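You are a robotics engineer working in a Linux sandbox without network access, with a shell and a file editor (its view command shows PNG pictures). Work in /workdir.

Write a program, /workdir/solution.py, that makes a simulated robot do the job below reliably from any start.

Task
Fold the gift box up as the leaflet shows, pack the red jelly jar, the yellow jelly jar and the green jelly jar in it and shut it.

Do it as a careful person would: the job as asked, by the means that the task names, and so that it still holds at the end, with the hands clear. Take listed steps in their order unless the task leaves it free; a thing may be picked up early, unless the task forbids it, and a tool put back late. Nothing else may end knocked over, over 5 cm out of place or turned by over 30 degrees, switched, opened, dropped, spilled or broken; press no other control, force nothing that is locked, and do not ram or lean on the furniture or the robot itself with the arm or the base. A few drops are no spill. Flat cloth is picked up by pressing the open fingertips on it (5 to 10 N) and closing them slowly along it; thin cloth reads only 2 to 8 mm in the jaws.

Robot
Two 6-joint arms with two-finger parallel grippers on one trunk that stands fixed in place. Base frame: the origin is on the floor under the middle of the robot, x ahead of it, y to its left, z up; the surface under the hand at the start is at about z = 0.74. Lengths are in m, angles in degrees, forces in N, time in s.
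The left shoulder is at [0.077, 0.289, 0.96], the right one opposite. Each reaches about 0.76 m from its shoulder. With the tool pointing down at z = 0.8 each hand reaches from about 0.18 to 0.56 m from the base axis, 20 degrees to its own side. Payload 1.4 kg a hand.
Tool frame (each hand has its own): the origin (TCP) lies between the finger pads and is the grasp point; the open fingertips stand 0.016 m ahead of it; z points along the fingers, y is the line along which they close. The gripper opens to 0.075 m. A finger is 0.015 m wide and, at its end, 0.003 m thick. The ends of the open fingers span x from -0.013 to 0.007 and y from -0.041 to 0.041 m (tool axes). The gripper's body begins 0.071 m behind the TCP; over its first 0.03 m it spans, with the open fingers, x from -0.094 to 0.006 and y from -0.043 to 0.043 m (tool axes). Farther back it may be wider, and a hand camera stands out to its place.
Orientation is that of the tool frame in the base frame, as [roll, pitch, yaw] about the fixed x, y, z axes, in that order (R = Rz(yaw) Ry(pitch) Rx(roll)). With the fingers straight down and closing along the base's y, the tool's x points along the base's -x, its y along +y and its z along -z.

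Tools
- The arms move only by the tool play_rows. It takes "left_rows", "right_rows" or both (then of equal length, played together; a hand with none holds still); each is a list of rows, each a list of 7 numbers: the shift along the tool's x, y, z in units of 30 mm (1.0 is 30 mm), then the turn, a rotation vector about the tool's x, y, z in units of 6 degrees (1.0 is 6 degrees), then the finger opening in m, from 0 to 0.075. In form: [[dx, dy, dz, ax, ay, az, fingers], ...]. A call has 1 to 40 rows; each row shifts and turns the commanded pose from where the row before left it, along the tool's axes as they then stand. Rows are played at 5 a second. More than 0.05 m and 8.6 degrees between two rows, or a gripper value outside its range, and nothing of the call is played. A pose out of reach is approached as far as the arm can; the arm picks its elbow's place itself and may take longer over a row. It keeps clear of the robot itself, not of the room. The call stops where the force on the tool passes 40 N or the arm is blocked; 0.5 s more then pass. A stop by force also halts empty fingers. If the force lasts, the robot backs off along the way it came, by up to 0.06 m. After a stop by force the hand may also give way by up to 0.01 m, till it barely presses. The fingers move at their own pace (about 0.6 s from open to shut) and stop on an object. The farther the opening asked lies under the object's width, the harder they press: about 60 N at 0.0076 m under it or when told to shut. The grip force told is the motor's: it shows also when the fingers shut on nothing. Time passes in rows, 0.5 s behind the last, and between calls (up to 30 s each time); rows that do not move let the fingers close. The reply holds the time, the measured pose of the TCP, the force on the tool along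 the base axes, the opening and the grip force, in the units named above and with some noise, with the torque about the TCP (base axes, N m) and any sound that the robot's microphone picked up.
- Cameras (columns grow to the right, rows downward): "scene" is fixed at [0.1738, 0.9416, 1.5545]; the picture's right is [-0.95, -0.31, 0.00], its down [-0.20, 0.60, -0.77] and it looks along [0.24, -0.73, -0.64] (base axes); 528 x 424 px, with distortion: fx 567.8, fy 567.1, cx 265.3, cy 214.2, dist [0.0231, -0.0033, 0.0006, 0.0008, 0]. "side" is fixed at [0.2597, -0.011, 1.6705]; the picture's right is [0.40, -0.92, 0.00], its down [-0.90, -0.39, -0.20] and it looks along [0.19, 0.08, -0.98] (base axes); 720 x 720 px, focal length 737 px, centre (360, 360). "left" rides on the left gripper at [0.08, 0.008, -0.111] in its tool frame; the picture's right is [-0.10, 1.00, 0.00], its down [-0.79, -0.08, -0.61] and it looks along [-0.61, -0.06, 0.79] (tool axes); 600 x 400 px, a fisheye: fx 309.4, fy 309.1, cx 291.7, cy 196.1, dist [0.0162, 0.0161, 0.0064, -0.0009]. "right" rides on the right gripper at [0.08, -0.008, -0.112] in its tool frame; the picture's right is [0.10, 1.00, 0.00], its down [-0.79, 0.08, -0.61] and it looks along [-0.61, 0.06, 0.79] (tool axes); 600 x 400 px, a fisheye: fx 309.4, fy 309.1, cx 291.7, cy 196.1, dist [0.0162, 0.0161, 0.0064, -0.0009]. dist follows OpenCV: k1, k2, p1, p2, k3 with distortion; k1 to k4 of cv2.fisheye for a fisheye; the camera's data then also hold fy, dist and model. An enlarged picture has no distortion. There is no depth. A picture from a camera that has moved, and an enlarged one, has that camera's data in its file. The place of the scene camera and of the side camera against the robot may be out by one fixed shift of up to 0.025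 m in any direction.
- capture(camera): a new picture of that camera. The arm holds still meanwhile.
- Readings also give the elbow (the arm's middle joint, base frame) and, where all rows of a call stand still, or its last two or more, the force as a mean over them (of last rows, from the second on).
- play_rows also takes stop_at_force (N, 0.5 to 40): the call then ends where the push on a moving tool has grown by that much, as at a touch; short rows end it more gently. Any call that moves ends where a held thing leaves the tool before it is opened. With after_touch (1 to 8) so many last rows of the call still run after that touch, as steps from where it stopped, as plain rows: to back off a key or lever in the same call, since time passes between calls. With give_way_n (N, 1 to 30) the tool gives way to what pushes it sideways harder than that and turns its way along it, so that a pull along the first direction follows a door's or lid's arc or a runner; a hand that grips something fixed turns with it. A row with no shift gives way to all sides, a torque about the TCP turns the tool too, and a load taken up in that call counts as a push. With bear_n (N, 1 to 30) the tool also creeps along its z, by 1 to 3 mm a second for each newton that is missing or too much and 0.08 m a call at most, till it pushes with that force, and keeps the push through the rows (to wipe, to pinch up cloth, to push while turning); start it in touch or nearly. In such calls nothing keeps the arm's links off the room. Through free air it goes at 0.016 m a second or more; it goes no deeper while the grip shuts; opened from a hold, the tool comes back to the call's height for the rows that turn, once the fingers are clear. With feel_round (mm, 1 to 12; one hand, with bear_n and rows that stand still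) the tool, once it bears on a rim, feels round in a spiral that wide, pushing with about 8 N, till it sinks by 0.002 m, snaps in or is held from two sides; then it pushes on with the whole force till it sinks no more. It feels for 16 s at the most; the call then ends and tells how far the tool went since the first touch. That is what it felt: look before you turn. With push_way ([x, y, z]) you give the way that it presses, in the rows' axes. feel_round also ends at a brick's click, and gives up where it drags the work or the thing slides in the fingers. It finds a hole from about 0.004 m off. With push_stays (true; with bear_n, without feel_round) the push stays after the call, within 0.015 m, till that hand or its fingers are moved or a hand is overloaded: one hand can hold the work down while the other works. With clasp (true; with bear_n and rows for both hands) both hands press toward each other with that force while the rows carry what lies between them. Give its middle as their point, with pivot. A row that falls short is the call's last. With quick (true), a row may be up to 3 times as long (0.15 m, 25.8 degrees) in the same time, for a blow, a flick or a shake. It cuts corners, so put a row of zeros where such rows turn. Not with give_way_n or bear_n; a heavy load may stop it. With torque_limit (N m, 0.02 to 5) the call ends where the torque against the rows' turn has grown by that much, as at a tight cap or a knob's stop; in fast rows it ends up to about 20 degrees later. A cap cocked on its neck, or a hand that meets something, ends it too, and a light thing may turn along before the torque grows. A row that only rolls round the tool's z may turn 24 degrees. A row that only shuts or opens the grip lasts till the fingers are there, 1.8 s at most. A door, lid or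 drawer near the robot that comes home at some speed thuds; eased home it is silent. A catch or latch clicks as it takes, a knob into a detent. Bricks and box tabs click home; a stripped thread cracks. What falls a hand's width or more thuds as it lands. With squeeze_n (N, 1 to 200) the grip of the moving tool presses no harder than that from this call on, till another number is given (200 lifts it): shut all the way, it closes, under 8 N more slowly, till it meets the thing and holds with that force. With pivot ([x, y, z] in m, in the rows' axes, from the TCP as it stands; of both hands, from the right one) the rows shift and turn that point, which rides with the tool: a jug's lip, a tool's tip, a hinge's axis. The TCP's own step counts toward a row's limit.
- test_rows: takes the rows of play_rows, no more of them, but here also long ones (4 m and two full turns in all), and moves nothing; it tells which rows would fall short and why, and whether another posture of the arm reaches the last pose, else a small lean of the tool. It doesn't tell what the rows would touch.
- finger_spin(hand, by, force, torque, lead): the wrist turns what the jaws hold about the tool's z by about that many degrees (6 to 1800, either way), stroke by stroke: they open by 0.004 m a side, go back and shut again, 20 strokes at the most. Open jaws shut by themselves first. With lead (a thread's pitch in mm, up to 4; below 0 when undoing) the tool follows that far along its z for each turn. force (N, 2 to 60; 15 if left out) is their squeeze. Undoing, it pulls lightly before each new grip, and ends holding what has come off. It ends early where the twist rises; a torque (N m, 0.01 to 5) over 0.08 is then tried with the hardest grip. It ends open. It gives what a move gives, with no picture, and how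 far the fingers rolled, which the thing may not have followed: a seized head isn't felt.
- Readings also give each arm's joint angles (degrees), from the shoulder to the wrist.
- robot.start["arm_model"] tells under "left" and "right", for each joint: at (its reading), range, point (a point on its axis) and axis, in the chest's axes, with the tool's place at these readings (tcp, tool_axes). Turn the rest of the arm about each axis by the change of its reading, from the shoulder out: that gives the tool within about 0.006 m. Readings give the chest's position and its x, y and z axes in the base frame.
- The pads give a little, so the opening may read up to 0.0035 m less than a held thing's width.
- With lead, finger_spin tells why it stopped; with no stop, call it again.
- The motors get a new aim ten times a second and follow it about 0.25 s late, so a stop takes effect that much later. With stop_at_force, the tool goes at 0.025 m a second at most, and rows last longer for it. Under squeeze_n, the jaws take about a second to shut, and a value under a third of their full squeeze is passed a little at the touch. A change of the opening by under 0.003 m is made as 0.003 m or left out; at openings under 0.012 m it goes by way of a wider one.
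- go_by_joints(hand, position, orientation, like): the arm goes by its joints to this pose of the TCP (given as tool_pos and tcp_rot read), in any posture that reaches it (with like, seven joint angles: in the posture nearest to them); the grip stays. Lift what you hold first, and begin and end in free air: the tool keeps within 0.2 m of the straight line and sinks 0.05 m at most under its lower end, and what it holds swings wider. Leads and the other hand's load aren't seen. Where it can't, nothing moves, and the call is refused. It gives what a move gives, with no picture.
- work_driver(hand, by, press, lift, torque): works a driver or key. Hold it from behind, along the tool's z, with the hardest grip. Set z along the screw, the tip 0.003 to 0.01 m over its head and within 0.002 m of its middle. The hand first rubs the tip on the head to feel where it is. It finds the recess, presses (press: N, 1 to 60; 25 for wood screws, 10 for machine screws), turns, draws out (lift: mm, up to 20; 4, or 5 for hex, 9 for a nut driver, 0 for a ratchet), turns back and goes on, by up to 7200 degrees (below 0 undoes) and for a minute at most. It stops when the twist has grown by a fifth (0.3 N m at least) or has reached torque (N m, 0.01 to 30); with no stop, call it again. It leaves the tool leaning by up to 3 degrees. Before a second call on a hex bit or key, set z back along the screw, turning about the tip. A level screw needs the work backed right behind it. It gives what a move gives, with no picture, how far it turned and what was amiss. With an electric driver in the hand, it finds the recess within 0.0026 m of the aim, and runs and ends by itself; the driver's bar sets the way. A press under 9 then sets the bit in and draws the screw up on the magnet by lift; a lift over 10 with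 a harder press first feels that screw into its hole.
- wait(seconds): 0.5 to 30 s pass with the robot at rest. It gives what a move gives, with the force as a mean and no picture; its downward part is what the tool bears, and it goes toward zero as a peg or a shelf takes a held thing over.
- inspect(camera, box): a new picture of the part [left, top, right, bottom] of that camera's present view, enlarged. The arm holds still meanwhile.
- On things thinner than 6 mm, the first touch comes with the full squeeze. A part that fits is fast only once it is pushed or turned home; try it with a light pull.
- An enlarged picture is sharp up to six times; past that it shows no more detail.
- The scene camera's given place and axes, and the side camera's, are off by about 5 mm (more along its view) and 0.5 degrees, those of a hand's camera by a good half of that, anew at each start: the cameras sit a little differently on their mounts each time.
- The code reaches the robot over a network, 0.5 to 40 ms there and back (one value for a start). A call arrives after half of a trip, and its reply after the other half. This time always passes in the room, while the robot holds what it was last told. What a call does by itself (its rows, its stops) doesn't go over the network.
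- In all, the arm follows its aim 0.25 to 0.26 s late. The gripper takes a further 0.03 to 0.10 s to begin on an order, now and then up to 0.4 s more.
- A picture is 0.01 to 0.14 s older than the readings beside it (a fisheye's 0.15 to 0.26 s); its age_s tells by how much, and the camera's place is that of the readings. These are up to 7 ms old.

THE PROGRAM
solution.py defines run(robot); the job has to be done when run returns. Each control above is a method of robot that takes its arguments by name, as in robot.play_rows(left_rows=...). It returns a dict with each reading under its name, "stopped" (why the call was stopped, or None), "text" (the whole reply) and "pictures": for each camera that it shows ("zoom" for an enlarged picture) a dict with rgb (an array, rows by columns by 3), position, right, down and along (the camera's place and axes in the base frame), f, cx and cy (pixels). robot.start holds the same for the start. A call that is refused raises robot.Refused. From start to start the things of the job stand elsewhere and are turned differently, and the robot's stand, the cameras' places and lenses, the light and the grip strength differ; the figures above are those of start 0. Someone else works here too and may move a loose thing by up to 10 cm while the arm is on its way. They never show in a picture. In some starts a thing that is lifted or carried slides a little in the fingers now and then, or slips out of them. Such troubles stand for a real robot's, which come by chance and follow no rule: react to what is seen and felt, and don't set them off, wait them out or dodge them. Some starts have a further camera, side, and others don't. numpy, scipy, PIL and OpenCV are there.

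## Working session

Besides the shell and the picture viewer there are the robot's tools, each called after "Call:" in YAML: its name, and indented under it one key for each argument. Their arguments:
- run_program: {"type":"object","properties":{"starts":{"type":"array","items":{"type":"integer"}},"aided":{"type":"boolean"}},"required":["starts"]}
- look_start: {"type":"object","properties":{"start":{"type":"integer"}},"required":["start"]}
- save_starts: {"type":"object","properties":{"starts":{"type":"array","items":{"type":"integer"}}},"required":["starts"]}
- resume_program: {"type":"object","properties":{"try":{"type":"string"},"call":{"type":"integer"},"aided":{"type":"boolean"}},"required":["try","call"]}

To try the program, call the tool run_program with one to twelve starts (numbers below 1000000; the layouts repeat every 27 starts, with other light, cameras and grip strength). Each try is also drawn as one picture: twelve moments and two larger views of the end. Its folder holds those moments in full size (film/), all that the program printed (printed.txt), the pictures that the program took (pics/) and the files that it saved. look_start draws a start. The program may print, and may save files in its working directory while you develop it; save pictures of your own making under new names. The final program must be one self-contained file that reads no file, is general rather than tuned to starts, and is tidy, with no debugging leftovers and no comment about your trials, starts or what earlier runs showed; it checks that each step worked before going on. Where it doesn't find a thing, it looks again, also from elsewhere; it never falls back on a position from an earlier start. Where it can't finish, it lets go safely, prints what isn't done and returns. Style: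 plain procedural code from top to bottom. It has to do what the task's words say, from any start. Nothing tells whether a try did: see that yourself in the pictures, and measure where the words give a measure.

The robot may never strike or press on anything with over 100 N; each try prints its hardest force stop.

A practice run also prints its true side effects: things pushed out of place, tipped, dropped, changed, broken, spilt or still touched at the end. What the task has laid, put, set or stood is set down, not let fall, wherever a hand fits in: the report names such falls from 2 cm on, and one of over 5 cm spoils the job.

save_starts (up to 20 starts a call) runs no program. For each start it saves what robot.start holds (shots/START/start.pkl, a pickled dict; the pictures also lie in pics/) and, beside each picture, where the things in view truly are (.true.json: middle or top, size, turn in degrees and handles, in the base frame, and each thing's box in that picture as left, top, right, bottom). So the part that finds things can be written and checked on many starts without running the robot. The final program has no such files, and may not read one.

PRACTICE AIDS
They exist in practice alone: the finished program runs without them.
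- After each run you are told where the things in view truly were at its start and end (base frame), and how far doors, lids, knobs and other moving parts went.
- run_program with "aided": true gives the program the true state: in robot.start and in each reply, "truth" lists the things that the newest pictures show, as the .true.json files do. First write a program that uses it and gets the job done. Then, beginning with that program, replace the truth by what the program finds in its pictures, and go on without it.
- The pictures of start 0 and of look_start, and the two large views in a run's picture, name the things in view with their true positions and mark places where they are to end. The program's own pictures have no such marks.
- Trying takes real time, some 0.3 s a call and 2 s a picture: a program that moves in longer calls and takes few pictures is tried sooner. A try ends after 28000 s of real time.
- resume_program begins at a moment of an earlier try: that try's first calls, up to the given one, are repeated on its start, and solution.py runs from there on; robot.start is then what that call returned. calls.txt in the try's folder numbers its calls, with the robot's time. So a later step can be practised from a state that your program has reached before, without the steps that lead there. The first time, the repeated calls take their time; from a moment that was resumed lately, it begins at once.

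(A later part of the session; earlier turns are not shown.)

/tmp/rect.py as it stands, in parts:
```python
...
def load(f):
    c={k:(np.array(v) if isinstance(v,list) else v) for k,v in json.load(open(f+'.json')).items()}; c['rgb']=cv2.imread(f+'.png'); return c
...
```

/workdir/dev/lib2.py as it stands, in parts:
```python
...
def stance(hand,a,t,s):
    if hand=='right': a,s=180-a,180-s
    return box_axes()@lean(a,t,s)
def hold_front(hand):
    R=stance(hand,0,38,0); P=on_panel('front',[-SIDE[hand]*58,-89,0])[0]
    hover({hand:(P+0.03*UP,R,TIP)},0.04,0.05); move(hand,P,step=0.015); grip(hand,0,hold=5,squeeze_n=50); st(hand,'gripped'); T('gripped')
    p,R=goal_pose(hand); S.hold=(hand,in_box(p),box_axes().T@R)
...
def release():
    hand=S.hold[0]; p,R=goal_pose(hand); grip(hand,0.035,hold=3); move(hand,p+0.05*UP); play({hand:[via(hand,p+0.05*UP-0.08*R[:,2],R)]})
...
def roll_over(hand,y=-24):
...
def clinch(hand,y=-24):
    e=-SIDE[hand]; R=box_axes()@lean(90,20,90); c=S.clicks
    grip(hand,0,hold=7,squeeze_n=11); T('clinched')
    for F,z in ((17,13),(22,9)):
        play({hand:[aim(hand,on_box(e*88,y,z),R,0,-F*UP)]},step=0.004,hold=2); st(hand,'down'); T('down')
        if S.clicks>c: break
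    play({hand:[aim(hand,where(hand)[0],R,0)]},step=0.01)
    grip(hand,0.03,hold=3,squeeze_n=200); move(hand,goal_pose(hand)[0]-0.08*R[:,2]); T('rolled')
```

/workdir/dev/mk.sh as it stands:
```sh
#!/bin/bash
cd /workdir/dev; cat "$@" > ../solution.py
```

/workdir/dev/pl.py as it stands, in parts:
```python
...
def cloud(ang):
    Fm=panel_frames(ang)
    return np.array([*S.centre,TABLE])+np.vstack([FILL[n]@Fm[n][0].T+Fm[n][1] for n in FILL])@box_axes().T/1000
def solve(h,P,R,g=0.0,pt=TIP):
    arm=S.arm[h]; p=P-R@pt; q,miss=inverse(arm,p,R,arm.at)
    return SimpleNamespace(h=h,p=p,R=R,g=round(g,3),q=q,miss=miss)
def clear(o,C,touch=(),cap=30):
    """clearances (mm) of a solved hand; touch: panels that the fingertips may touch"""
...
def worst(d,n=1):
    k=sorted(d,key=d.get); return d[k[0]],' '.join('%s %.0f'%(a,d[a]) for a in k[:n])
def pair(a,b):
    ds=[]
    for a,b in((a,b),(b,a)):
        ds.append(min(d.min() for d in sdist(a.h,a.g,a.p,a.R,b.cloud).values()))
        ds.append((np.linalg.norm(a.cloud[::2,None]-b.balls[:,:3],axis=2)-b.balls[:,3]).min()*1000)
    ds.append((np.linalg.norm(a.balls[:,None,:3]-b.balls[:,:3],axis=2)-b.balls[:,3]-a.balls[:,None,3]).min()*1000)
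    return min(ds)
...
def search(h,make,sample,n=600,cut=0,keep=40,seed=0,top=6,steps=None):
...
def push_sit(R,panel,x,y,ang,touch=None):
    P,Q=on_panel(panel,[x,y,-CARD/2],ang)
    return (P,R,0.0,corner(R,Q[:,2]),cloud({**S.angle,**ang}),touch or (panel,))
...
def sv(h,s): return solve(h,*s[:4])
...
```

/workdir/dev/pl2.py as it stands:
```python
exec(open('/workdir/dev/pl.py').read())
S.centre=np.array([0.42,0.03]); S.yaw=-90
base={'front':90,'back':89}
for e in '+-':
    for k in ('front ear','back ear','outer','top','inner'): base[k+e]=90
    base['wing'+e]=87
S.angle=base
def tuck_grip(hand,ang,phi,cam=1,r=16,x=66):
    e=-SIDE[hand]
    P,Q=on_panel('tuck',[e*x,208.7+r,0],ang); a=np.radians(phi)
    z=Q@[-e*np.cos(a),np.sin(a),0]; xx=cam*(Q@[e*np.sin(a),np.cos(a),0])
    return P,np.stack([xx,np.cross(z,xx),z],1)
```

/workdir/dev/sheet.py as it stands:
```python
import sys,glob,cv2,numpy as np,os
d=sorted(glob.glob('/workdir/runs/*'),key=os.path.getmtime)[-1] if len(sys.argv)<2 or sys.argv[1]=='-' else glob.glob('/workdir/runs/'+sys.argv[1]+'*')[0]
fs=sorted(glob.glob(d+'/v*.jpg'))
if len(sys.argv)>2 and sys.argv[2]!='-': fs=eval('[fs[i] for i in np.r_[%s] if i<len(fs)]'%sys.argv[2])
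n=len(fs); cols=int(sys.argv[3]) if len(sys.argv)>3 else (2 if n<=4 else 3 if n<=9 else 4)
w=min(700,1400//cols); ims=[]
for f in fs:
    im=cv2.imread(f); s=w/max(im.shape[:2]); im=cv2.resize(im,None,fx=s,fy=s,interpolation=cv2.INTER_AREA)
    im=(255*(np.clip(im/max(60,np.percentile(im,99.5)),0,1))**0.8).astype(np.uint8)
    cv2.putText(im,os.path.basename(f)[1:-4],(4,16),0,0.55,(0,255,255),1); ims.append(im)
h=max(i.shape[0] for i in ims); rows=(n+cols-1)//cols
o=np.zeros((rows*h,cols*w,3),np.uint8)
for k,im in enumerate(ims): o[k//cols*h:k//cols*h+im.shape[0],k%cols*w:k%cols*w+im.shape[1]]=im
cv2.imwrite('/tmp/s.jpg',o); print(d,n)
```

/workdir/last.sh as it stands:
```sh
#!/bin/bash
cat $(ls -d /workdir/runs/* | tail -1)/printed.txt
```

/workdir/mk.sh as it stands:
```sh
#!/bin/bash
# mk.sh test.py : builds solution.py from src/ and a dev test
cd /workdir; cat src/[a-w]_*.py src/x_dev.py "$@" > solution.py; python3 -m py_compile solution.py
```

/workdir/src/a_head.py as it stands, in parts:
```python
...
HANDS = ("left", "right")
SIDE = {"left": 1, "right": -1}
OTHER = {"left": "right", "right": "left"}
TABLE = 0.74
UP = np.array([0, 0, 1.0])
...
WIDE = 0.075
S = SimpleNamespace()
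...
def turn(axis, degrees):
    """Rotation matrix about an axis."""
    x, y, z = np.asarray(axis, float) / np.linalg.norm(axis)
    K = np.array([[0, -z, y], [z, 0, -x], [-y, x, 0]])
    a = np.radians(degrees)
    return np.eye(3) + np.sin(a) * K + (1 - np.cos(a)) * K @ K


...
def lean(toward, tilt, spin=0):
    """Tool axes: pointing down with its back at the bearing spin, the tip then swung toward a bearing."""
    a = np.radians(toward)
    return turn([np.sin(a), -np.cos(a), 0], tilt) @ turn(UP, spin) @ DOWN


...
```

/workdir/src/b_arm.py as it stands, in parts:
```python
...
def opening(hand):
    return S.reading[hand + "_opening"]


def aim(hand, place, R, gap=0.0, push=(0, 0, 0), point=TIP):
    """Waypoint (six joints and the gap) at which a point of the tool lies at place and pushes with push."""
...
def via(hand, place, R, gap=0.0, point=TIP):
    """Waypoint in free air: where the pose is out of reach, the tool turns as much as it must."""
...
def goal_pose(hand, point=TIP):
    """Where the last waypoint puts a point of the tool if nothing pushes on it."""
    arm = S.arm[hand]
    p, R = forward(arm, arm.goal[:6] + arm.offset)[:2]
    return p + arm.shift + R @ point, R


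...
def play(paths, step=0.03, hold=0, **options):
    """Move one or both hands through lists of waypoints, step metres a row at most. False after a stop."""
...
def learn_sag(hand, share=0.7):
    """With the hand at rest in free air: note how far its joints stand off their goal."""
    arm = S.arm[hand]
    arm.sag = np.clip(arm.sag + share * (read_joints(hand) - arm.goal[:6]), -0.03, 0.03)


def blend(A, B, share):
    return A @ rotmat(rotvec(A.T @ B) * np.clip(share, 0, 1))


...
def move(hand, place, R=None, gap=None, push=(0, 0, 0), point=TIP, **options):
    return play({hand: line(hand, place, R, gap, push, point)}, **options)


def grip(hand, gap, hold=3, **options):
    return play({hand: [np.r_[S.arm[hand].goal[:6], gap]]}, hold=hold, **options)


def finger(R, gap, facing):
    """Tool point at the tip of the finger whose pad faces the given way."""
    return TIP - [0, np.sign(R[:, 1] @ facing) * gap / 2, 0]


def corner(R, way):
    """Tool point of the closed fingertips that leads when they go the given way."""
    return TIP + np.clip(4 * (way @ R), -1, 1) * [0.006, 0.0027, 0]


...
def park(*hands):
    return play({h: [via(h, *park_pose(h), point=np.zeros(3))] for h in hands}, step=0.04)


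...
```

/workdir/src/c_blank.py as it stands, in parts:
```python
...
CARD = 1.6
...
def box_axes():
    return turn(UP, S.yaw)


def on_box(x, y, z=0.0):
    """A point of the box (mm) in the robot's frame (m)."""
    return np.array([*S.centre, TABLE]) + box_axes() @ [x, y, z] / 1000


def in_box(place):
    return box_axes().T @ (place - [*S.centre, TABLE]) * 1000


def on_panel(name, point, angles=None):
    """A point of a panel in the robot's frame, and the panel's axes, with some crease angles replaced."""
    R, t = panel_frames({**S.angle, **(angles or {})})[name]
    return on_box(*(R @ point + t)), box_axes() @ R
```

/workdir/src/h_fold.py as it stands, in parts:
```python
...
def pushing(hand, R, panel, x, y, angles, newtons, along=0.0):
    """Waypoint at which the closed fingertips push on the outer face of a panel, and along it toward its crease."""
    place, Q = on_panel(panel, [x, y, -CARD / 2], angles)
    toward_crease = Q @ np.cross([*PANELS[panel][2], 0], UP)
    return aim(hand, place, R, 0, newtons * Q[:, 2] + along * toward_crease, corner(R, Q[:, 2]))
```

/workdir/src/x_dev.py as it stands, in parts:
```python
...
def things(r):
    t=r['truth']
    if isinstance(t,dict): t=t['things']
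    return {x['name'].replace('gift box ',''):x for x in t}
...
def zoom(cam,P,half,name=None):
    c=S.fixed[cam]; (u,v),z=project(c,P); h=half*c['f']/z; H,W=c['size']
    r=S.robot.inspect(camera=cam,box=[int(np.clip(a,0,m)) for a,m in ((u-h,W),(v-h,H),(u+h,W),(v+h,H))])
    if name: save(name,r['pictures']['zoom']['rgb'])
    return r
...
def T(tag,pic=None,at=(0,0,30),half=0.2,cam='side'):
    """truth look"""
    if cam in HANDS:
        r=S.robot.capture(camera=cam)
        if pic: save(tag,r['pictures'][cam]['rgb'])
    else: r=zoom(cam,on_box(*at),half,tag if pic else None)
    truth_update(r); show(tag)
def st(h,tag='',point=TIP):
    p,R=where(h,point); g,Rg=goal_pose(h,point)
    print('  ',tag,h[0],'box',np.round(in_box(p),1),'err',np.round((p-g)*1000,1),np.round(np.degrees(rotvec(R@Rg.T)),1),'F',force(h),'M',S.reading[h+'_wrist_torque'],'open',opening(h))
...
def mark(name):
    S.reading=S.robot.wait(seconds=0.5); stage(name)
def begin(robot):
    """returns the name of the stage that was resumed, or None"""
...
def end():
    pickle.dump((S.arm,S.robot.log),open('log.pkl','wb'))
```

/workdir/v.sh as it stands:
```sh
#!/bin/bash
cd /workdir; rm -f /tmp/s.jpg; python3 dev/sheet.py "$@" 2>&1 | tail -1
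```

```bash
cd /workdir; cat > /tmp/a.py <<'EOF'
exec(open('/workdir/dev/pl2.py').read())
S.angle={**base,'back':88,'tuck':15,'wing-':0,'wing+':0}
for yaw in (-90,-60,-30):
  S.yaw=yaw; C=cloud(S.angle); print('yaw',yaw)
  for x in (-47,0,47):
    def make(s,t,y,flip):
        if abs(y)>14 or not 0<=t<=45 or flip not in(0,1): return None
        R=stance('right',s,t,s+180*flip)
        return [(on_box(x,y-dy,z),R,0.048,np.zeros(3),C,()) for z,dy in ((32,0),(60,0),(100,10))]
    print(' x',x); search('right',make,lambda r:(r.integers(-18,36)*5,r.integers(0,9)*5,r.integers(-4,4)*3,r.integers(2)),n=500,cut=-5,top=2,steps=(5,3,2,0))
EOF
python3 /tmp/a.py
```

```text
yaw -90
 x -47
   right (75, 37, -4, 0) 5 #0 root+1/top- 5
   right (80, 34, -10, 0) 4 #0 mid+1/top- 4
 x 0
   right (90, 37, -6, 0) 14 #0 root+1/front 14
   right (90, 32, -12, 0) 13 #0 root+1/front 13
 x 47
   right (100, 33, -8, 0) 4 #0 root-1/top+ 4
   right (100, 33, -12, 0) 4 #0 root-1/top+ 4
yaw -60
 x -47
   right (75, 33, -12, 0) 4 #0 root+1/front 4
   right (80, 34, -8, 0) 4 #0 root+1/top- 4
 x 0
   right (90, 43, 2, 0) 14 #0 plate/front 14
   right (90, 37, -6, 0) 14 #0 root+1/front 14
 x 47
   right (105, 36, -6, 0) 5 #0 root+1/lid 5
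   right (100, 31, -10, 0) 4 #0 root+1/lid 4
yaw -30
 x -47
   right (75, 37, -8, 0) 4 #0 root+1/front 4
   right (80, 34, -14, 0) 4 #0 root+1/front 4
 x 0
   right (90, 43, 6, 0) 14 #1 root+1/tuck 14
   right (90, 33, -10, 0) 13 #0 root+1/lid 13
 x 47
   right (105, 37, -6, 0) 5 #0 root-1/front 5
   right (100, 34, -6, 0) 4 #0 mid-1/inner+ 4
```

```bash
cd /workdir; python3 - <<'EOF'
s=open('dev/lib2.py').read()
s=s.replace("""    grip(hand,0,hold=7,squeeze_n=11); T('clinched')
""","""    grip(hand,0,hold=7,squeeze_n=35); st(hand,'hard'); T('clinched')
    grip(hand,0,hold=3,squeeze_n=11); print(S.reading[hand+'_gripper_force'])
""")
s+='''
def lid_back(hand,low=-50):
    e=-SIDE[hand]; R=stance(hand,60,45,60)
    def at_(a,off=0,F=0):
        P,Q=on_panel('lid',[e*45,200,CARD/2+off],{'lid':a}); return aim(hand,P,R,0,-F*Q[:,2],corner(R,-Q[:,2]))
    play({hand:[at_(0,40),at_(0,5)]}); T('near')
    play({hand:[at_(a,0,1.3) for a in np.linspace(0,low,6)]},step=0.015); T('pushed',1,(0,50,90),0.2,'scene')
    play({hand:[at_(a) for a in (low+15,-15,0)]+[at_(0,40)]},step=0.02); T('lid back')
'''
open('dev/lib2.py','w').write(s)
EOF
cat > dev/t9.py <<'EOF'
def run(robot):
    at=begin(robot)
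    if at=='over':
        clinch('left')
        play({'left':[via('left',on_box(-170,-40,140),stance('left',0,38,0),0.03)]})
        release(); T('released')
        hold_front('left')
        roll_over('right'); clinch('right')
        mark('walls'); at='walls'
    if at=='walls':
        lid_back('right')
        play({'right':[via('right',on_box(170,-40,140),stance('right',0,38,0),0.03)]})
        release(); park(*HANDS); T('tray',1,(0,0,50),0.22,'side'); T('tray',1,(0,0,50),0.22,'scene')
        mark('tray')
    end()
EOF
./mk.sh dev/lib2.py dev/t9.py
```

```text
(no output)
```

Call:
resume_program:
  try: "045_start19"
  call: 283
  aided: true

```text
start 19: the program ran to its end; ended at 415 s after 60 calls; force stops 0; side effects: none; picture: runs/048_start19/film.png
truly, at the start (base frame, m): gift box middle [0.478, 0.036, 0.741], turned -84.0 degrees; red jelly jar middle [0.467, -0.251, 0.761], turned 82.0 degrees; gift box inside top [0.482, 0.036, 0.742], turned -84.0 degrees; yellow jelly jar middle [0.615, -0.329, 0.761], turned 88.0 degrees; green jelly jar middle [0.62, -0.232, 0.761], turned -156.0 degrees; gift box front wall middle [0.399, 0.027, 0.741], turned to 0.0 degrees (shut 90.0, open 0.0); gift box left front ear middle [0.389, 0.138, 0.741], turned to -0.0 degrees (shut 90.0, open 0.0); gift box right inner wall middle [0.497, -0.145, 0.741], turned to -0.0 degrees (shut 90.0, open 0.0); gift box right front ear middle [0.411, -0.083, 0.741], turned to -0.0 degrees (shut 90.0, open 0.0); gift box right wall top middle [0.493, -0.115, 0.741], turned to -0.0 degrees (shut 90.0, open 0.0); gift box right outer wall middle [0.49, -0.084, 0.741], turned to -0.0 degrees (shut 90.0, open 0.0); gift box left outer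 wall middle [0.466, 0.155, 0.741], turned to -0.0 degrees (shut 90.0, open 0.0); gift box left wall top middle [0.462, 0.186, 0.741], turned to -0.0 degrees (shut 90.0, open 0.0); gift box left inner wall middle [0.459, 0.216, 0.741], turned to -0.0 degrees (shut 90.0, open 0.0); gift box right back ear middle [0.567, -0.066, 0.741], turned to 0.0 degrees (shut 90.0, open 0.0); gift box back wall middle [0.558, 0.044, 0.741], turned to -0.0 degrees (shut 90.0, open 0.0)
truly, at the end (base frame, m): gift box middle [0.419, 0.035, 0.741], turned -92.0 degrees; red jelly jar middle [0.467, -0.251, 0.761], turned 82.0 degrees; gift box inside top [0.423, 0.035, 0.742], turned -92.0 degrees; yellow jelly jar middle [0.615, -0.329, 0.761], turned 88.0 degrees; green jelly jar middle [0.62, -0.232, 0.761], turned -156.0 degrees; gift box left wall top middle [0.422, 0.124, 0.799], turned to 86.6 degrees (shut 90.0, open 0.0); gift box left lid wing middle [0.489, 0.137, 0.848], turned to 1.2 degrees (shut 90.0, open 0.0); gift box left front ear middle [0.393, 0.124, 0.769], turned to 89.4 degrees (shut 90.0, open 0.0); gift box left outer wall middle [0.422, 0.126, 0.77], turned to 89.5 degrees (shut 90.0, open 0.0); gift box left inner wall middle [0.422, 0.121, 0.771], turned to 92.7 degrees (shut 90.0, open 0.0); gift box left back ear middle [0.451, 0.123, 0.769], turned to 89.4 degrees (shut 90.0, open 0.0); gift box right lid wing middle [0.484, -0.071, 0.848], turned to 0.7 degrees (shut 90.0, open 0.0); cross bar middle [0.508, 0.639, 0.748], turned 0.0 degrees; gift box right wall top middle [0.417, -0.054, 0.799], turned to 93.1 degrees (shut 90.0, open 0.0); gift box right front ear middle [0.388, -0.053, 0.769], turned to 89.4 degrees (shut 90.0, open 0.0);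 gift box right outer wall middle [0.417, -0.056, 0.77], turned to 89.5 degrees (shut 90.0, open 0.0)
truly, parts that move: gift box front wall turns from 90 (shut) to 0 (open) degrees: 0 at the start, 0 to 89.9 on the way, 89.4 at the end; gift box left front ear turns from 90 (shut) to 0 (open) degrees: -0 at the start, -0 to 89.8 on the way, 89.4 at the end; gift box right inner wall turns from 90 (shut) to 0 (open) degrees: -0 at the start, -0 to 107.3 on the way, 86.2 at the end; gift box right front ear turns from 90 (shut) to 0 (open) degrees: -0 at the start, -0 to 90 on the way, 89.4 at the end; gift box right wall top turns from 90 (shut) to 0 (open) degrees: -0 at the start, -0 to 100.7 on the way, 93.1 at the end; gift box right outer wall turns from 90 (shut) to 0 (open) degrees: -0 at the start, -0 to 90.4 on the way, 89.5 at the end; gift box left outer wall turns from 90 (shut) to 0 (open) degrees: -0 at the start, -0 to 90.3 on the way, 89.5 at the end; gift box left wall top turns from 90 (shut) to 0 (open) degrees: -0 at the start, -0 to 87.6 on the way, 86.6 at the end
.2 -0.6 -0.3] F [-1.   0.9  1.2] M [-0.14, -0.04, 0.11] open 0.0057
>> clinched outer-=90 top-=73 backE-=90 inner-=108 | c [421.2  33.6] yaw -89.0 
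14.3
   ! 287 ['heard: click']
   down l box [-87.3 -22.7   9.3] err [22.6 -9.7  8.6] [-1.4 -4.6  0. ] F [-0.5  0.2 15.8] M [-0.01, -0.16, 0.06] open 0.0064
>> down top-=87 inner-=93 | c [421.1  33.7] yaw -88.9 
>> rolled  | c [422.2  32.5] yaw -89.2 
>> released lid=-0 tuck=15 | c [417.3  33. ] yaw -91.2 
   gripped l box [-57.1 -50.3  37.1] err [ 1.  -1.  -1.7] [0.2 0.1 0. ] F [-0.7  0.1  3.4] M [0.05, 0.02, 0.0] open 0.0016
>> gripped back=88 | c [419.   30.4] yaw -91.3 
>> tilted  | c [418.8  33.7] yaw -91.3 tilt 3
   under r box [201.5 -21.6  -1.1] err [ 2.3 -3.5 -5.1] [-0.9 -0.8 -0.1] F [ 1.2 -1.6 -0.3] M [0.05, -0.01, 0.0] open 0.0
>> 8 outer+=6 top+=6 inner+=6 | c [417.1  37.9] yaw -91.6 
>> 90 outer+=87 frontE+=89 | c [418.   37.7] yaw -91.2 
   over r box [ 70.3 -22.3  81.2] err [3.4 3.3 2.4] [ 0.5 -0.8  0.6] F [-0.7 -0.7  1.3] M [0.08, -0.03, -0.02] open 0.0242
>> over50 outer+=90 top+=42 inner+=12 | c [418.   37.7] yaw -91.3 
   over r box [ 76.2 -23.4  59.2] err [3.1 3.8 1.4] [ 0.3 -0.7  0.8] F [-0.3 -0.4  1. ] M [0.02, -0.03, 0.0] open 0.0504
>> over90 outer+=86 backE+=89 top+=86 inner+=11 | c [418.   37.6] yaw -91.3 
   over r box [ 80.7 -24.3  30.8] err [ 2.9  3.8 -0.8] [ 0.7 -0.9 -0. ] F [-0.5  0.8  1.2] M [0.03, 0.04, -0.04] open 0.0414
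>> over130 outer+=89 top+=101 inner+=37 | c [418.   36.9] yaw -91.3 
   over r box [ 86.3 -22.2  18.3] err [ 4.7 11.3  0.1] [ 2.6 -1.2  0.2] F [-1.   2.9  1.9] M [0.04, -0.01, 0.0] open 0.0189
>> over170 inner+=63 | c [418.4  35.3] yaw -91.6 
   hard r box [ 90.  -21.9  18.2] err [ 4.7  6.1 -0. ] [ 1.6 -1.2  0. ] F [-0.9 -0.2  2. ] M [0.14, -0.06, -0.06] open 0.0057
>> clinched front=89 outer+=90 top+=73 inner+=107 | c [418.7  35.3] yaw -91.5 
14.2
   ! 323 ['heard: click']
   down r box [ 89.3 -22.9   7.9] err [20.5  9.9  8.7] [ 1.8 -4.3 -0.1] F [-1.2 -0.8 16.3] M [0.04, 0.02, -0.02] open 0.0062
>> down top+=94 inner+=86 | c [418.6  35.1] yaw -91.6 
>> rolled top+=93 | c [418.4  35.2] yaw -91.6 
== STAGE walls try 048_start19 call 329 clock 397.7
>> near back=89 lid=-3 tuck=13 | c [418.3  35.2] yaw -91.7 
>> pushed back=85 lid=-39 tuck=11 | c [421.2  34.4] yaw -91.4 tilt 1
>> lid back back=89 lid=-17 | c [420.3  34.5] yaw -91.5 tilt 1
>> tray  | c [419.4  34.9] yaw -91.6 
>> tray  | c [419.4  34.9] yaw -91.6 
== STAGE tray try 048_start19 call 343 clock 415.2
```

```bash
cd /workdir; cat > /tmp/a.py <<'EOF'
exec(open('/workdir/dev/pl2.py').read())
def show_(h,sits,other=None):
    out=[]
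    for s in sits:
        o=sv(h,s); w=worst(clear(o,s[4],s[5]),2)[1]
        if other is not None and o.miss<1e-3: w+=' P%.0f'%pair(o,other)
        out.append(w)
    return ' | '.join(out)
S.angle={**base,'tuck':11,'lid':-20,'wing-':0,'wing+':0}; C=cloud(S.angle)
for t in (0,15,25):
  for z in (32,70,110):
    print(t,z,show_('right',[(on_box(x,2,z),stance('right',0,t,0),0.048,np.zeros(3),C,()) for x in (-46,0,46)]))
for hand in HANDS:
  for phi in (-75,-60,-45):
    out=[]
    for l,t in ((-25,11),(-17,11),(-5,11),(-10,60),(-15,90)):
        ang={'lid':l,'tuck':t}; P,R=tuck_grip(hand,ang,phi,-1,r=28,x=50)
        o=solve(hand,P,R,0.002); out.append('%s'%worst(clear(o,cloud({**base,**ang}),('tuck',)))[1][:16])
    P,R=tuck_grip(hand,{'lid':-20,'tuck':11},phi,-1,r=28,x=50); o=solve(hand,P-0.045*R[:,2],R,0.04); out.append(worst(clear(o,C))[1])
    print(hand,phi,' | '.join(out))
EOF
python3 /tmp/a.py
```

```text
0 32 MISS -121 | plate/wing- 6 root-1/wing- 9 | arm/tuck 0 plate/lid 6
0 70 MISS -119 | q4 10 plate/lid 15 | arm/tuck 14 plate/lid 16
0 110 MISS -133 | MISS -105 | q4 14 plate/lid 24
15 32 plate/lid 6 root-1/lid 7 | arm/tuck 5 plate/lid 6 | arm/tuck 1 plate/lid 6
15 70 plate/lid 13 root-1/lid 19 | plate/lid 14 root-1/lid 19 | plate/lid 13 root-1/lid 19
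15 110 q4 17 plate/lid 23 | plate/lid 23 q4 27 | plate/wing+ 21 root-1/wing+ 32
25 32 plate/lid 4 root-1/lid 6 | plate/lid 5 root-1/lid 6 | arm/tuck 2 plate/wing+ 4
25 70 plate/lid 12 root-1/lid 17 | plate/lid 13 root-1/lid 18 | plate/lid 12 root-1/wing+ 18
25 110 plate/lid 21 root-1/lid 30 | plate/lid 21 root-1/lid 30 | plate/wing+ 21 root-1/wing+ 30
left -75 MISS -186 | MISS -157 | mid+1/tuck 8 | mid+1/tuck 8 | mid+1/tuck 8 | MISS -199
left -60 MISS -165 | MISS -161 | mid+1/tuck 7 | mid-1/tuck 7 | mid-1/tuck 7 | MISS -171
left -45 MISS -173 | mid-1/tuck 8 | mid+1/tuck 8 | mid-1/tuck 8 | mid-1/tuck 8 | MISS -123
right -75 MISS -174 | MISS -149 | mid+1/tuck 8 | mid+1/tuck 8 | mid+1/tuck 8 | MISS -177
right -60 MISS -147 | MISS -144 | mid+1/tuck 7 | mid+1/tuck 7 | mid-1/tuck 7 | MISS -150
right -45 MISS -133 | mid+1/tuck 8 | mid-1/tuck 8 | mid+1/tuck 8 | mid+1/tuck 8 | MISS -155
```

```bash
cd /workdir; cat >> dev/pl2.py <<'EOF'
def show_(h,sits,other=None,n=1):
    out=[]
    for s in sits:
        o=sv(h,s); w=worst(clear(o,s[4],s[5]),n)[1]
        if other is not None and o.miss<1e-3: w+=' P%.0f'%pair(o,other)
        out.append(w)
    return ' | '.join(out)
EOF
cat > /tmp/a.py <<'EOF'
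exec(open('/workdir/dev/pl2.py').read())
S.angle={**base,'tuck':11,'lid':-20,'wing-':0,'wing+':0}; C=cloud(S.angle)
for c in ((0.42,0.03),(0.42,0.0)):
 S.centre=np.array(c); C=cloud(S.angle)
 for hand in HANDS:
  for phi in (-40,-30,-22):
    out=[]
    for l,t in ((-25,11),(-17,11),(-10,60),(-15,80),(-15,95)):
        ang={'lid':l,'tuck':t}; P,R=tuck_grip(hand,ang,phi,-1,r=26,x=55)
        o=solve(hand,P,R,0.002); out.append('%s'%worst({k:v for k,v in clear(o,cloud({**S.angle,**ang}),('tuck',)).items() if k[:3]!='mid'})[1][:16])
    P,R=tuck_grip(hand,{'lid':-20,'tuck':11},phi,-1,r=26,x=55); o=solve(hand,P-0.05*R[:,2],R,0.04); out.append(worst(clear(o,C))[1])
    print(hand,phi,' | '.join(out))
S.centre=np.array([0.42,0.02])
for hand in HANDS:
  e=-SIDE[hand]; w='wing'+('+' if e>0 else '-')
  P,R=tuck_grip(OTHER[hand],{},-28,-1,r=26,x=55); H=solve(OTHER[hand],P,R,0.002); clear(H,cloud(S.angle))
  for A,B in (((15,55,-10),(15,60,-15)),((20,50,-10),(25,55,-15)),((25,50,0),(25,50,0))):
    Rs=lambda b:blend(stance(hand,*A),stance(hand,*B),(b-20)/140)
    sits=[push_sit(Rs(b),w,e*(82.6+35),158,{w:b}) for b in (0,60,120,145,165)]
    print(hand,A,B,show_(hand,sits,H))
EOF
python3 /tmp/a.py
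```

```text
left -40 MISS -117 | q4 18 | tip+1/lid 19 | q3 13 | q4 3 | MISS -167
left -30 q4 6 | tip+1/lid 19 | tip+1/lid 19 | q3 15 | q4 4 | q4 2
left -22 q4 17 | q5 19 | tip+1/lid 20 | q3 19 | q4 5 | q4 6
right -40 MISS -126 | tip+1/lid 19 | tip+1/lid 19 | q3 19 | q4 7 | MISS -115
right -30 tip+1/lid 19 | tip+1/lid 19 | tip+1/lid 19 | tip+1/lid 19 | q4 6 | q4 17
right -22 q5 19 | tip+1/lid 20 | tip+1/lid 20 | tip+1/lid 20 | q4 6 | q5 19
left -40 MISS -110 | tip+1/lid 19 | tip+1/lid 19 | q3 16 | q4 5 | MISS -128
left -30 q4 14 | tip+1/lid 19 | tip+1/lid 19 | q3 17 | q4 4 | q4 10
left -22 q5 18 | tip+1/lid 20 | tip+1/lid 20 | tip+1/lid 20 | q4 5 | q4 18
right -40 MISS -126 | tip+1/lid 19 | tip+1/lid 19 | q3 16 | q4 5 | MISS -129
right -30 q4 14 | tip+1/lid 19 | tip+1/lid 19 | q3 18 | q4 4 | q4 10
right -22 q5 18 | tip+1/lid 20 | tip+1/lid 20 | tip+1/lid 20 | q4 5 | q4 18
left (15, 55, -10) (15, 60, -15) mid+1/wing- 12 P141 | tip+1/wing- -0 P132 | tip+1/lid 21 P109 | tip+1/lid 18 P99 | tip+1/lid 11 P95
left (20, 50, -10) (25, 55, -15) mid+1/wing- 12 P134 | mid+1/wing- 9 P119 | tip+1/lid 20 P96 | tip+1/lid 16 P84 | tip+1/lid 11 P79
left (25, 50, 0) (25, 50, 0) mid+1/wing- 13 P133 | tip+1/wing- -0 P128 | mid+1/wing- 19 P102 | tip+1/lid 17 P90 | tip+1/lid 12 P81
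right (15, 55, -10) (15, 60, -15) mid-1/wing+ 12 P141 | tip-1/wing+ -0 P132 | tip-1/lid 22 P109 | tip+1/lid 17 P99 | tip-1/lid 11 P95
right (20, 50, -10) (25, 55, -15) mid-1/wing+ 12 P134 | mid-1/wing+ 9 P119 | tip-1/lid 20 P96 | tip+1/lid 17 P84 | tip-1/lid 10 P79
right (25, 50, 0) (25, 50, 0) mid-1/wing+ 13 P133 | tip-1/wing+ -0 P128 | mid-1/wing+ 19 P102 | tip-1/lid 17 P90 | tip+1/lid 11 P81
```

```bash
cd /workdir; cat > dev/lib3.py <<'EOF'
O3=np.zeros(3)
def pick_jar(hand,P,bearing,t):
    R=lean(bearing,t,bearing); P=np.r_[P[:2],TABLE+0.031]
    play({hand:[via(hand,P+0.11*UP,R,WIDE,O3)]},step=0.04)
    move(hand,P+0.045*UP,R,point=O3); learn_sag(hand); move(hand,P,R,point=O3,step=0.02)
    grip(hand,0,hold=6,squeeze_n=40); st(hand,'jar',O3)
    move(hand,P+0.11*UP,R,point=O3,step=0.025)
def pack_jar(hand,x,t):
    R=stance(hand,0,t,0)
    play({hand:[via(hand,on_box(x+60,-25,135),R,0,O3)]}); play({hand:[aim(hand,on_box(x,-8,105),R,0,point=O3),aim(hand,on_box(x,-2,55),R,0,point=O3)]},step=0.02); learn_sag(hand)
    move(hand,on_box(x,-2,31.5),point=O3,step=0.008,hold=1); st(hand,'down',O3)
    grip(hand,opening(hand)+0.007,hold=3); move(hand,on_box(x,-2,70),point=O3,step=0.015); play({hand:[aim(hand,on_box(x+10,-10,110),R,0.05,point=O3),via(hand,on_box(x+90,-25,135),R,0.05,O3)]})
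def tuck_pose(hand,ang,phi=-28,r=26,x=55):
    e=-SIDE[hand]
    P,Q=on_panel('tuck',[e*x,208.7+r,0],ang); a=np.radians(phi)
    z=Q@[-e*np.cos(a),np.sin(a),0]; xx=-(Q@[e*np.sin(a),np.cos(a),0])
    return P,np.stack([xx,np.cross(z,xx),z],1)
def hold_tuck(hand):
    P,R=tuck_pose(hand,{})
    play({hand:[via(hand,P-0.1*R[:,2],R,0.04),via(hand,P-0.045*R[:,2],R,0.04)]}); learn_sag(hand)
    move(hand,P,R,step=0.015); grip(hand,0,hold=5,squeeze_n=40); st(hand,'tuck'); T('tuck held')
def leave_tuck(hand):
    P,R=goal_pose(hand); grip(hand,0.035,hold=3); play({hand:[via(hand,P-0.045*R[:,2],R,0.035),via(hand,P-0.1*R[:,2],R,0.035)]}); T('tuck free')
def fold_wing(hand,top=166):
    e=-SIDE[hand]; w='wing'+('+' if e>0 else '-'); r,y=35,158
    Rs=lambda b:blend(stance(hand,20,50,-10),stance(hand,25,55,-15),(b-20)/140)
    W=lambda b,F=0:pushing(hand,Rs(b),w,e*(82.6+r),y,{w:b},F)
    P,Q=on_panel(w,[e*(82.6+r),y,-11],{w:0}); out=box_axes()@[e,0,0]
    play({hand:[via(hand,P+0.08*out+0.04*UP,Rs(0)),aim(hand,P+0.04*out+0.01*UP,Rs(0))]}); learn_sag(hand)
    play({hand:[aim(hand,P,Rs(0))]},step=0.02); T('at')
    play({hand:[W(b,1.8) for b in range(0,100,15)]},step=0.012); T('90')
    play({hand:[W(b,1.8) for b in [*range(105,top-5,15),top]]},step=0.01); st(hand,'top'); T('top',1,(0,50,100),0.2,'scene')
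    play({hand:[W(b) for b in range(top-15,50,-20)]},step=0.015)
    p,R=goal_pose(hand); play({hand:[via(hand,p-0.05*R[:,2],R),via(hand,p-0.1*R[:,2]+0.03*out,R)]}); T('done')
def prebend(hand,top=92):
    l0,t0=S.angle['lid'],S.angle['tuck']
    W=lambda l,t:aim(hand,*tuck_pose(hand,{'lid':l,'tuck':t}))
    play({hand:[W(l0+(-15-l0)*s,t0+(top-t0)*s) for s in np.linspace(0,1,8)[1:]]},step=0.02); st(hand,'bent'); T('bent')
    play({hand:[W(-15,t) for t in (75,60,45)]},step=0.02)
def fork(hand,l,t,tilt,g,r,F=0):
    R=box_axes()@turn([1,0,0],tilt)@box_axes().T@stance(hand,0,12,0)
    P,Q=on_panel('tuck',[-SIDE[hand]*40,208.7+r,-0.8],{'lid':l,'tuck':t})
    along=on_panel('lid',[0,0,0],{'lid':l})[1][:,1]
    return aim(hand,P,R,g,-F*along,finger(R,g+0.001,box_axes()[:,1]))
EOF
cat > dev/t9.py <<'EOF'
def run(robot):
    at=begin(robot)
    if at=='tray':
        t=things(S.robot.capture(camera='scene'))
        for name,x in (('red',-47),('green',0),('yellow',47)):
            P=np.array(t[name+' jelly jar']['centre']); pick_jar('right',P,15,22); pack_jar('right',x,22); T('packed')
        t=things(zoom('side',on_box(0,0,30),0.2,'packed')); print([np.round(in_box(np.array(v['centre'])),1) for k,v in t.items() if 'jar' in k and 'centre' in v])
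        mark('packed'); at='packed'
    if at=='packed':
        hold_tuck('left'); fold_wing('right'); leave_tuck('left')
        hold_tuck('right'); fold_wing('left'); prebend('right'); leave_tuck('right')
        T('flaps',1,(0,0,80),0.2,'scene')
        mark('flaps'); at='flaps'
    end()
EOF
./mk.sh dev/lib2.py dev/lib3.py dev/t9.py
```

```text
(no output)
```

Call:
resume_program:
  try: "048_start19"
  call: 343
  aided: true

```text
start 19: the program crashed; ended at 438 s after 14 calls; force stops 0; side effects: none; picture: runs/049_start19/film.png
truly, at the start (base frame, m): gift box middle [0.478, 0.036, 0.741], turned -84.0 degrees; red jelly jar middle [0.467, -0.251, 0.761], turned 82.0 degrees; gift box inside top [0.482, 0.036, 0.742], turned -84.0 degrees; yellow jelly jar middle [0.615, -0.329, 0.761], turned 88.0 degrees; green jelly jar middle [0.62, -0.232, 0.761], turned -156.0 degrees; gift box front wall middle [0.399, 0.027, 0.741], turned to 0.0 degrees (shut 90.0, open 0.0); gift box left front ear middle [0.389, 0.138, 0.741], turned to -0.0 degrees (shut 90.0, open 0.0); gift box right inner wall middle [0.497, -0.145, 0.741], turned to -0.0 degrees (shut 90.0, open 0.0); gift box right front ear middle [0.411, -0.083, 0.741], turned to -0.0 degrees (shut 90.0, open 0.0); gift box right wall top middle [0.493, -0.115, 0.741], turned to -0.0 degrees (shut 90.0, open 0.0); gift box right outer wall middle [0.49, -0.084, 0.741], turned to -0.0 degrees (shut 90.0, open 0.0); gift box left outer wall middle [0.466, 0.155, 0.741], turned to -0.0 degrees (shut 90.0, open 0.0); gift box left wall top middle [0.462, 0.186, 0.741], turned to -0.0 degrees (shut 90.0, open 0.0); gift box left inner wall middle [0.459, 0.216, 0.741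], turned to -0.0 degrees (shut 90.0, open 0.0); gift box right back ear middle [0.567, -0.066, 0.741], turned to 0.0 degrees (shut 90.0, open 0.0); gift box back wall middle [0.558, 0.044, 0.741], turned to -0.0 degrees (shut 90.0, open 0.0)
truly, at the end (base frame, m): gift box middle [0.466, -0.005, 0.741], turned -80.0 degrees; red jelly jar middle [0.449, 0.047, 0.763], turned 166.0 degrees; gift box inside top [0.47, -0.004, 0.742], turned -80.0 degrees; yellow jelly jar middle [0.615, -0.329, 0.761], turned 88.0 degrees; green jelly jar middle [0.62, -0.232, 0.761], turned -156.0 degrees; gift box right lid wing middle [0.551, -0.095, 0.847], turned to -0.4 degrees (shut 90.0, open 0.0); gift box right wall top middle [0.482, -0.092, 0.799], turned to 93.1 degrees (shut 90.0, open 0.0); gift box right back ear middle [0.511, -0.087, 0.769], turned to 89.4 degrees (shut 90.0, open 0.0); gift box right outer wall middle [0.482, -0.095, 0.77], turned to 89.5 degrees (shut 90.0, open 0.0); gift box right inner wall middle [0.481, -0.09, 0.77], turned to 86.2 degrees (shut 90.0, open 0.0); gift box tuck flap middle [0.551, 0.01, 0.919], turned to 11.0 degrees (shut 90.0, open 0.0); gift box lid middle [0.533, 0.007, 0.846], turned to -17.0 degrees (shut 90.0, open 0.0); gift box right front ear middle [0.453, -0.097, 0.769], turned to 89.4 degrees (shut 90.0, open 0.0); gift box back wall middle [0.517, 0.004, 0.77], turned to 88.9 degrees (shut 90.0, open 0.0); leaflet middle [0.916, -0.131, 0.873], turned -92.0 degrees; gift box front wall middle [0.416, -0.014, 0.77], turned to 89.4 degrees (shut 90.0, open 0.0)
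truly, parts that move: gift box front wall turns from 90 (shut) to 0 (open) degrees: 0 at the start, 0 to 89.9 on the way, 89.4 at the end; gift box left front ear turns from 90 (shut) to 0 (open) degrees: -0 at the start, -0 to 89.8 on the way, 89.4 at the end; gift box right inner wall turns from 90 (shut) to 0 (open) degrees: -0 at the start, -0 to 107.3 on the way, 86.2 at the end; gift box right front ear turns from 90 (shut) to 0 (open) degrees: -0 at the start, -0 to 90 on the way, 89.4 at the end; gift box right wall top turns from 90 (shut) to 0 (open) degrees: -0 at the start, -0 to 100.7 on the way, 93.1 at the end; gift box right outer wall turns from 90 (shut) to 0 (open) degrees: -0 at the start, -0 to 90.4 on the way, 89.5 at the end; gift box left outer wall turns from 90 (shut) to 0 (open) degrees: -0 at the start, -0 to 90.3 on the way, 89.5 at the end; gift box left wall top turns from 90 (shut) to 0 (open) degrees: -0 at the start, -0 to 87.6 on the way, 86.6 at the end
resumed 048_start19_tray 415_271_392_997_268_-395_994 415_271_392_997_268_-395_993
   jar r box [282.8  54.6  28.6] err [-1.1  1.7 -2.4] [ 0.4  0.1 -0. ] F [-1.5 -0.3  0.7] M [-0.01, 0.02, -0.04] open 0.04
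   down r box [-46.6  -1.1  33.6] err [ 0.9 -0.4  2.1] [-0.2 -0.5  0.2] F [ 1.1 -0.7  5.5] M [0.03, 0.15, 0.03] open 0.04
>> packed  | c [419.2  35.1] yaw -91.5 
Traceback (most recent call last):
  File "solution.py", line 811, in run
    P=np.array(t[name+' jelly jar']['centre']); pick_jar('right',P,15,22); pack_jar('right',x,22); T('packed')
                                                ~~~~~~~~^^^^^^^^^^^^^^^^^
  File "solution.py", line 766, in pick_jar
    move(hand,P+0.045*UP,R,point=O3); learn_sag(hand); move(hand,P,R,point=O3,step=0.02)
    ~~~~^^^^^^^^^^^^^^^^^^^^^^^^^^^^
  File "solution.py", line 227, in move
    return play({hand: line(hand, place, R, gap, push, point)}, **options)
                       ~~~~^^^^^^^^^^^^^^^^^^^^^^^^^^^^^^^^^^
  File "solution.py", line 222, in line
    return [aim(hand, p0 + (place - p0) * t, R0 @ rotmat(swing * t), gap, push, point)
            ~~~^^^^^^^^^^^^^^^^^^^^^^^^^^^^^^^^^^^^^^^^^^^^^^^^^^^^^^^^^^^^^^^^^^^^^^^
  File "solution.py", line 135, in aim
    raise Trouble("the %s hand cannot reach %s" % (hand, np.round(place, 3)))
<run_path>.Trouble: the right hand cannot reach [ 0.62  -0.232  0.816]
```

```bash
cd /workdir; ./last.sh | head -22 | cut -c1-200; ./v.sh
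```

```text
resumed 048_start19_tray 415_271_392_997_268_-395_994 415_271_392_997_268_-395_993
   jar r box [282.8  54.6  28.6] err [-1.1  1.7 -2.4] [ 0.4  0.1 -0. ] F [-1.5 -0.3  0.7] M [-0.01, 0.02, -0.04] open 0.04
   down r box [-46.6  -1.1  33.6] err [ 0.9 -0.4  2.1] [-0.2 -0.5  0.2] F [ 1.1 -0.7  5.5] M [0.03, 0.15, 0.03] open 0.04
>> packed  | c [419.2  35.1] yaw -91.5 
Traceback (most recent call last):
  File "solution.py", line 811, in run
    P=np.array(t[name+' jelly jar']['centre']); pick_jar('right',P,15,22); pack_jar('right',x,22); T('packed')
                                                ~~~~~~~~^^^^^^^^^^^^^^^^^
  File "solution.py", line 766, in pick_jar
    move(hand,P+0.045*UP,R,point=O3); learn_sag(hand); move(hand,P,R,point=O3,step=0.02)
    ~~~~^^^^^^^^^^^^^^^^^^^^^^^^^^^^
  File "solution.py", line 227, in move
    return play({hand: line(hand, place, R, gap, push, point)}, **options)
                       ~~~~^^^^^^^^^^^^^^^^^^^^^^^^^^^^^^^^^^
  File "solution.py", line 222, in line
    return [aim(hand, p0 + (place - p0) * t, R0 @ rotmat(swing * t), gap, push, point)
            ~~~^^^^^^^^^^^^^^^^^^^^^^^^^^^^^^^^^^^^^^^^^^^^^^^^^^^^^^^^^^^^^^^^^^^^^^^
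  File "solution.py", line 135, in aim
ValueError: max() iterable argument is empty
```

View /tmp/s.jpg

```text
The path /tmp/s.jpg does not exist. Please provide a valid path.
```

```bash
cd /workdir; cat > /tmp/a.py <<'EOF'
exec(open('/workdir/dev/pl2.py').read())
arm=S.arm['right']; print(arm.point[0],arm.point[1])
for t in (0,10,20,25,30,35,40,45):
    out=[]
    for z in (0.771,0.80,0.83,0.86):
        ok=[]
        for r in np.arange(0.2,0.8,0.005):
            P=np.array([0.06+r*np.cos(0.2),-0.3+r*np.sin(0.2),z]); o=solve('right',P,lean(11.5,t,11.5),0.05,np.zeros(3))
            m=np.degrees(np.minimum(o.q-arm.range[:,0],arm.range[:,1]-o.q)); m[2]-=10
            if o.miss<1e-3 and m.min()>3: ok.append(r)
        out.append('%.3f-%.3f'%(min(ok),max(ok)))
    print(t,out)
import json,glob
for n in range(27):
    t=json.load(open(f'/workdir/shots/{n}/pics/000_scene.true.json')) if glob.glob(f'/workdir/shots/{n}/pics/000_scene.true.json') else None
    T_={}
    for f in glob.glob(f'/workdir/shots/{n}/**/*.true.json',recursive=True):
        d=json.load(open(f)); d=d['things'] if isinstance(d,dict) else d
        for x in d: T_[x['name']]=x
    b=T_['gift box']; J=[T_.get(c+' jelly jar') for c in ('red','yellow','green')]
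    print(n,np.round(b['centre'][:2],2),int(b['yaw']),[(round(j['centre'][0],2),round(j['centre'][1],2),round(float(np.hypot(j['centre'][0]-0.06,abs(j['centre'][1])-0.3)),2)) if j else None for j in J])
EOF
python3 /tmp/a.py
```

```text
[ 0.06  -0.3    0.919] [ 0.08  -0.298  0.96 ]
0 ['0.200-0.485', '0.200-0.485', '0.200-0.475', '0.200-0.465']
10 ['0.200-0.530', '0.200-0.525', '0.200-0.520', '0.200-0.510']
20 ['0.205-0.570', '0.200-0.570', '0.200-0.560', '0.200-0.555']
25 ['0.225-0.595', '0.210-0.590', '0.200-0.585', '0.200-0.575']
30 ['0.250-0.615', '0.235-0.610', '0.215-0.605', '0.200-0.600']
35 ['0.270-0.635', '0.260-0.630', '0.240-0.625', '0.210-0.620']
40 ['0.290-0.655', '0.285-0.650', '0.265-0.650', '0.240-0.640']
45 ['0.310-0.670', '0.305-0.670', '0.290-0.665', '0.270-0.660']
0 [0.39 0.05] 23 [(0.42, -0.11, 0.41), (0.35, -0.19, 0.31), (0.45, -0.19, 0.41)]
1 [0.38 0.12] -95 [(0.53, -0.1, 0.51), (0.59, -0.17, 0.54), (0.45, -0.15, 0.41)]
2 [0.49 0.04] 70 [(0.46, -0.27, 0.4), (0.66, -0.29, 0.6), (0.68, -0.2, 0.62)]
3 [0.36 0.1 ] -14 [(0.74, -0.07, 0.72), (0.59, 0.03, 0.6), (0.42, -0.1, 0.41)]
4 [ 0.39 -0.03] -40 [(0.33, -0.26, 0.27), (0.42, -0.2, 0.37), (0.39, -0.31, 0.33)]
5 [0.43 0.04] -86 [(0.27, -0.13, 0.27), (0.52, -0.22, 0.46), (0.58, -0.1, 0.56)]
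6 [0.41 0.06] -83 [(0.43, -0.19, 0.38), (0.37, -0.12, 0.36), (0.6, -0.22, 0.55)]
7 [0.5  0.07] 0 [(0.44, -0.16, 0.4), (0.37, -0.19, 0.33), (0.56, -0.16, 0.53)]
8 [0.45 0.21] -128 [(0.64, -0.21, 0.58), (0.41, -0.12, 0.4), (0.49, -0.01, 0.52)]
9 [0.38 0.14] -155 [(0.3, -0.25, 0.25), (0.55, -0.2, 0.5), (0.39, -0.22, 0.34)]
10 [0.5 0.1] -130 [(0.41, -0.16, 0.38), (0.52, -0.16, 0.48), (0.66, -0.16, 0.62)]
11 [0.46 0.18] 164 [(0.52, -0.08, 0.51), (0.51, -0.15, 0.47), (0.6, -0.16, 0.56)]
12 [ 0.41 -0.08] -60 [(0.41, -0.23, 0.35), (0.61, -0.2, 0.56), (0.53, -0.32, 0.47)]
13 [0.43 0.1 ] -43 [(0.36, -0.24, 0.31), (0.33, -0.15, 0.31), (0.46, -0.25, 0.4)]
14 [0.33 0.14] -169 [(0.57, -0.18, 0.53), (0.62, -0.11, 0.6), (0.44, -0.14, 0.41)]
15 [0.37 0.07] -94 [(0.47, -0.2, 0.42), (0.56, -0.17, 0.52), (0.44, -0.12, 0.42)]
16 [0.47 0.11] 9 [(0.49, -0.15, 0.46), (0.4, -0.19, 0.36), (0.58, -0.11, 0.56)]
17 [0.32 0.12] -20 [(0.43, -0.13, 0.41), (0.65, -0.19, 0.6), (0.65, 0.11, 0.62)]
18 [0.45 0.1 ] -112 [(0.35, -0.19, 0.31), (0.65, -0.11, 0.62), (0.45, -0.12, 0.43)]
19 [0.48 0.04] -84 [(0.47, -0.25, 0.41), (0.61, -0.33, 0.56), (0.62, -0.23, 0.56)]
20 [0.42 0.3 ] -139 [(0.55, -0.09, 0.54), (0.47, -0.1, 0.46), (0.39, -0.14, 0.36)]
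21 [0.44 0.16] -80 [(0.37, -0.12, 0.36), (0.36, -0.23, 0.31), (0.59, -0.23, 0.54)]
22 [0.45 0.06] -126 [(0.58, -0.15, 0.54), (0.35, -0.14, 0.33), (0.62, -0.03, 0.63)]
23 [0.41 0.13] -95 [(0.34, -0.11, 0.34), (0.46, -0.1, 0.45), (0.48, -0.19, 0.43)]
24 [0.44 0.17] -113 [(0.41, -0.13, 0.39), (0.54, -0.13, 0.51), (0.62, -0.15, 0.58)]
25 [0.52 0.06] 2 [(0.42, -0.15, 0.39), (0.53, -0.19, 0.48), (0.59, -0.12, 0.56)]
26 [0.44 0.11] 45 [(0.3, -0.13, 0.29), (0.4, -0.13, 0.38), (0.33, -0.24, 0.28)]
```

```bash
cd /workdir; python3 - <<'EOF'
s=open('dev/lib3.py').read()
s=s.replace("play({hand:[via(hand,on_box(x+60,-25,135),R,0,O3)]})","play({hand:[via(hand,on_box(210,-25,125),R,0,O3),via(hand,on_box(x+60,-20,125),R,0,O3)]})")
s=s.replace("via(hand,on_box(x+90,-25,135),R,0.05,O3)]})","via(hand,on_box(210,-25,125),R,0.05,O3)]})")
open('dev/lib3.py','w').write(s)
s=open('dev/t9.py').read()
s=s.replace("pick_jar('right',P,15,22); pack_jar('right',x,22)","pick_jar('right',P,np.degrees(np.arctan2(P[1]+0.3,P[0]-0.06)),30); pack_jar('right',x,30)")
open('dev/t9.py','w').write(s)
EOF
./mk.sh dev/lib2.py dev/lib3.py dev/t9.py
```

```text
(no output)
```

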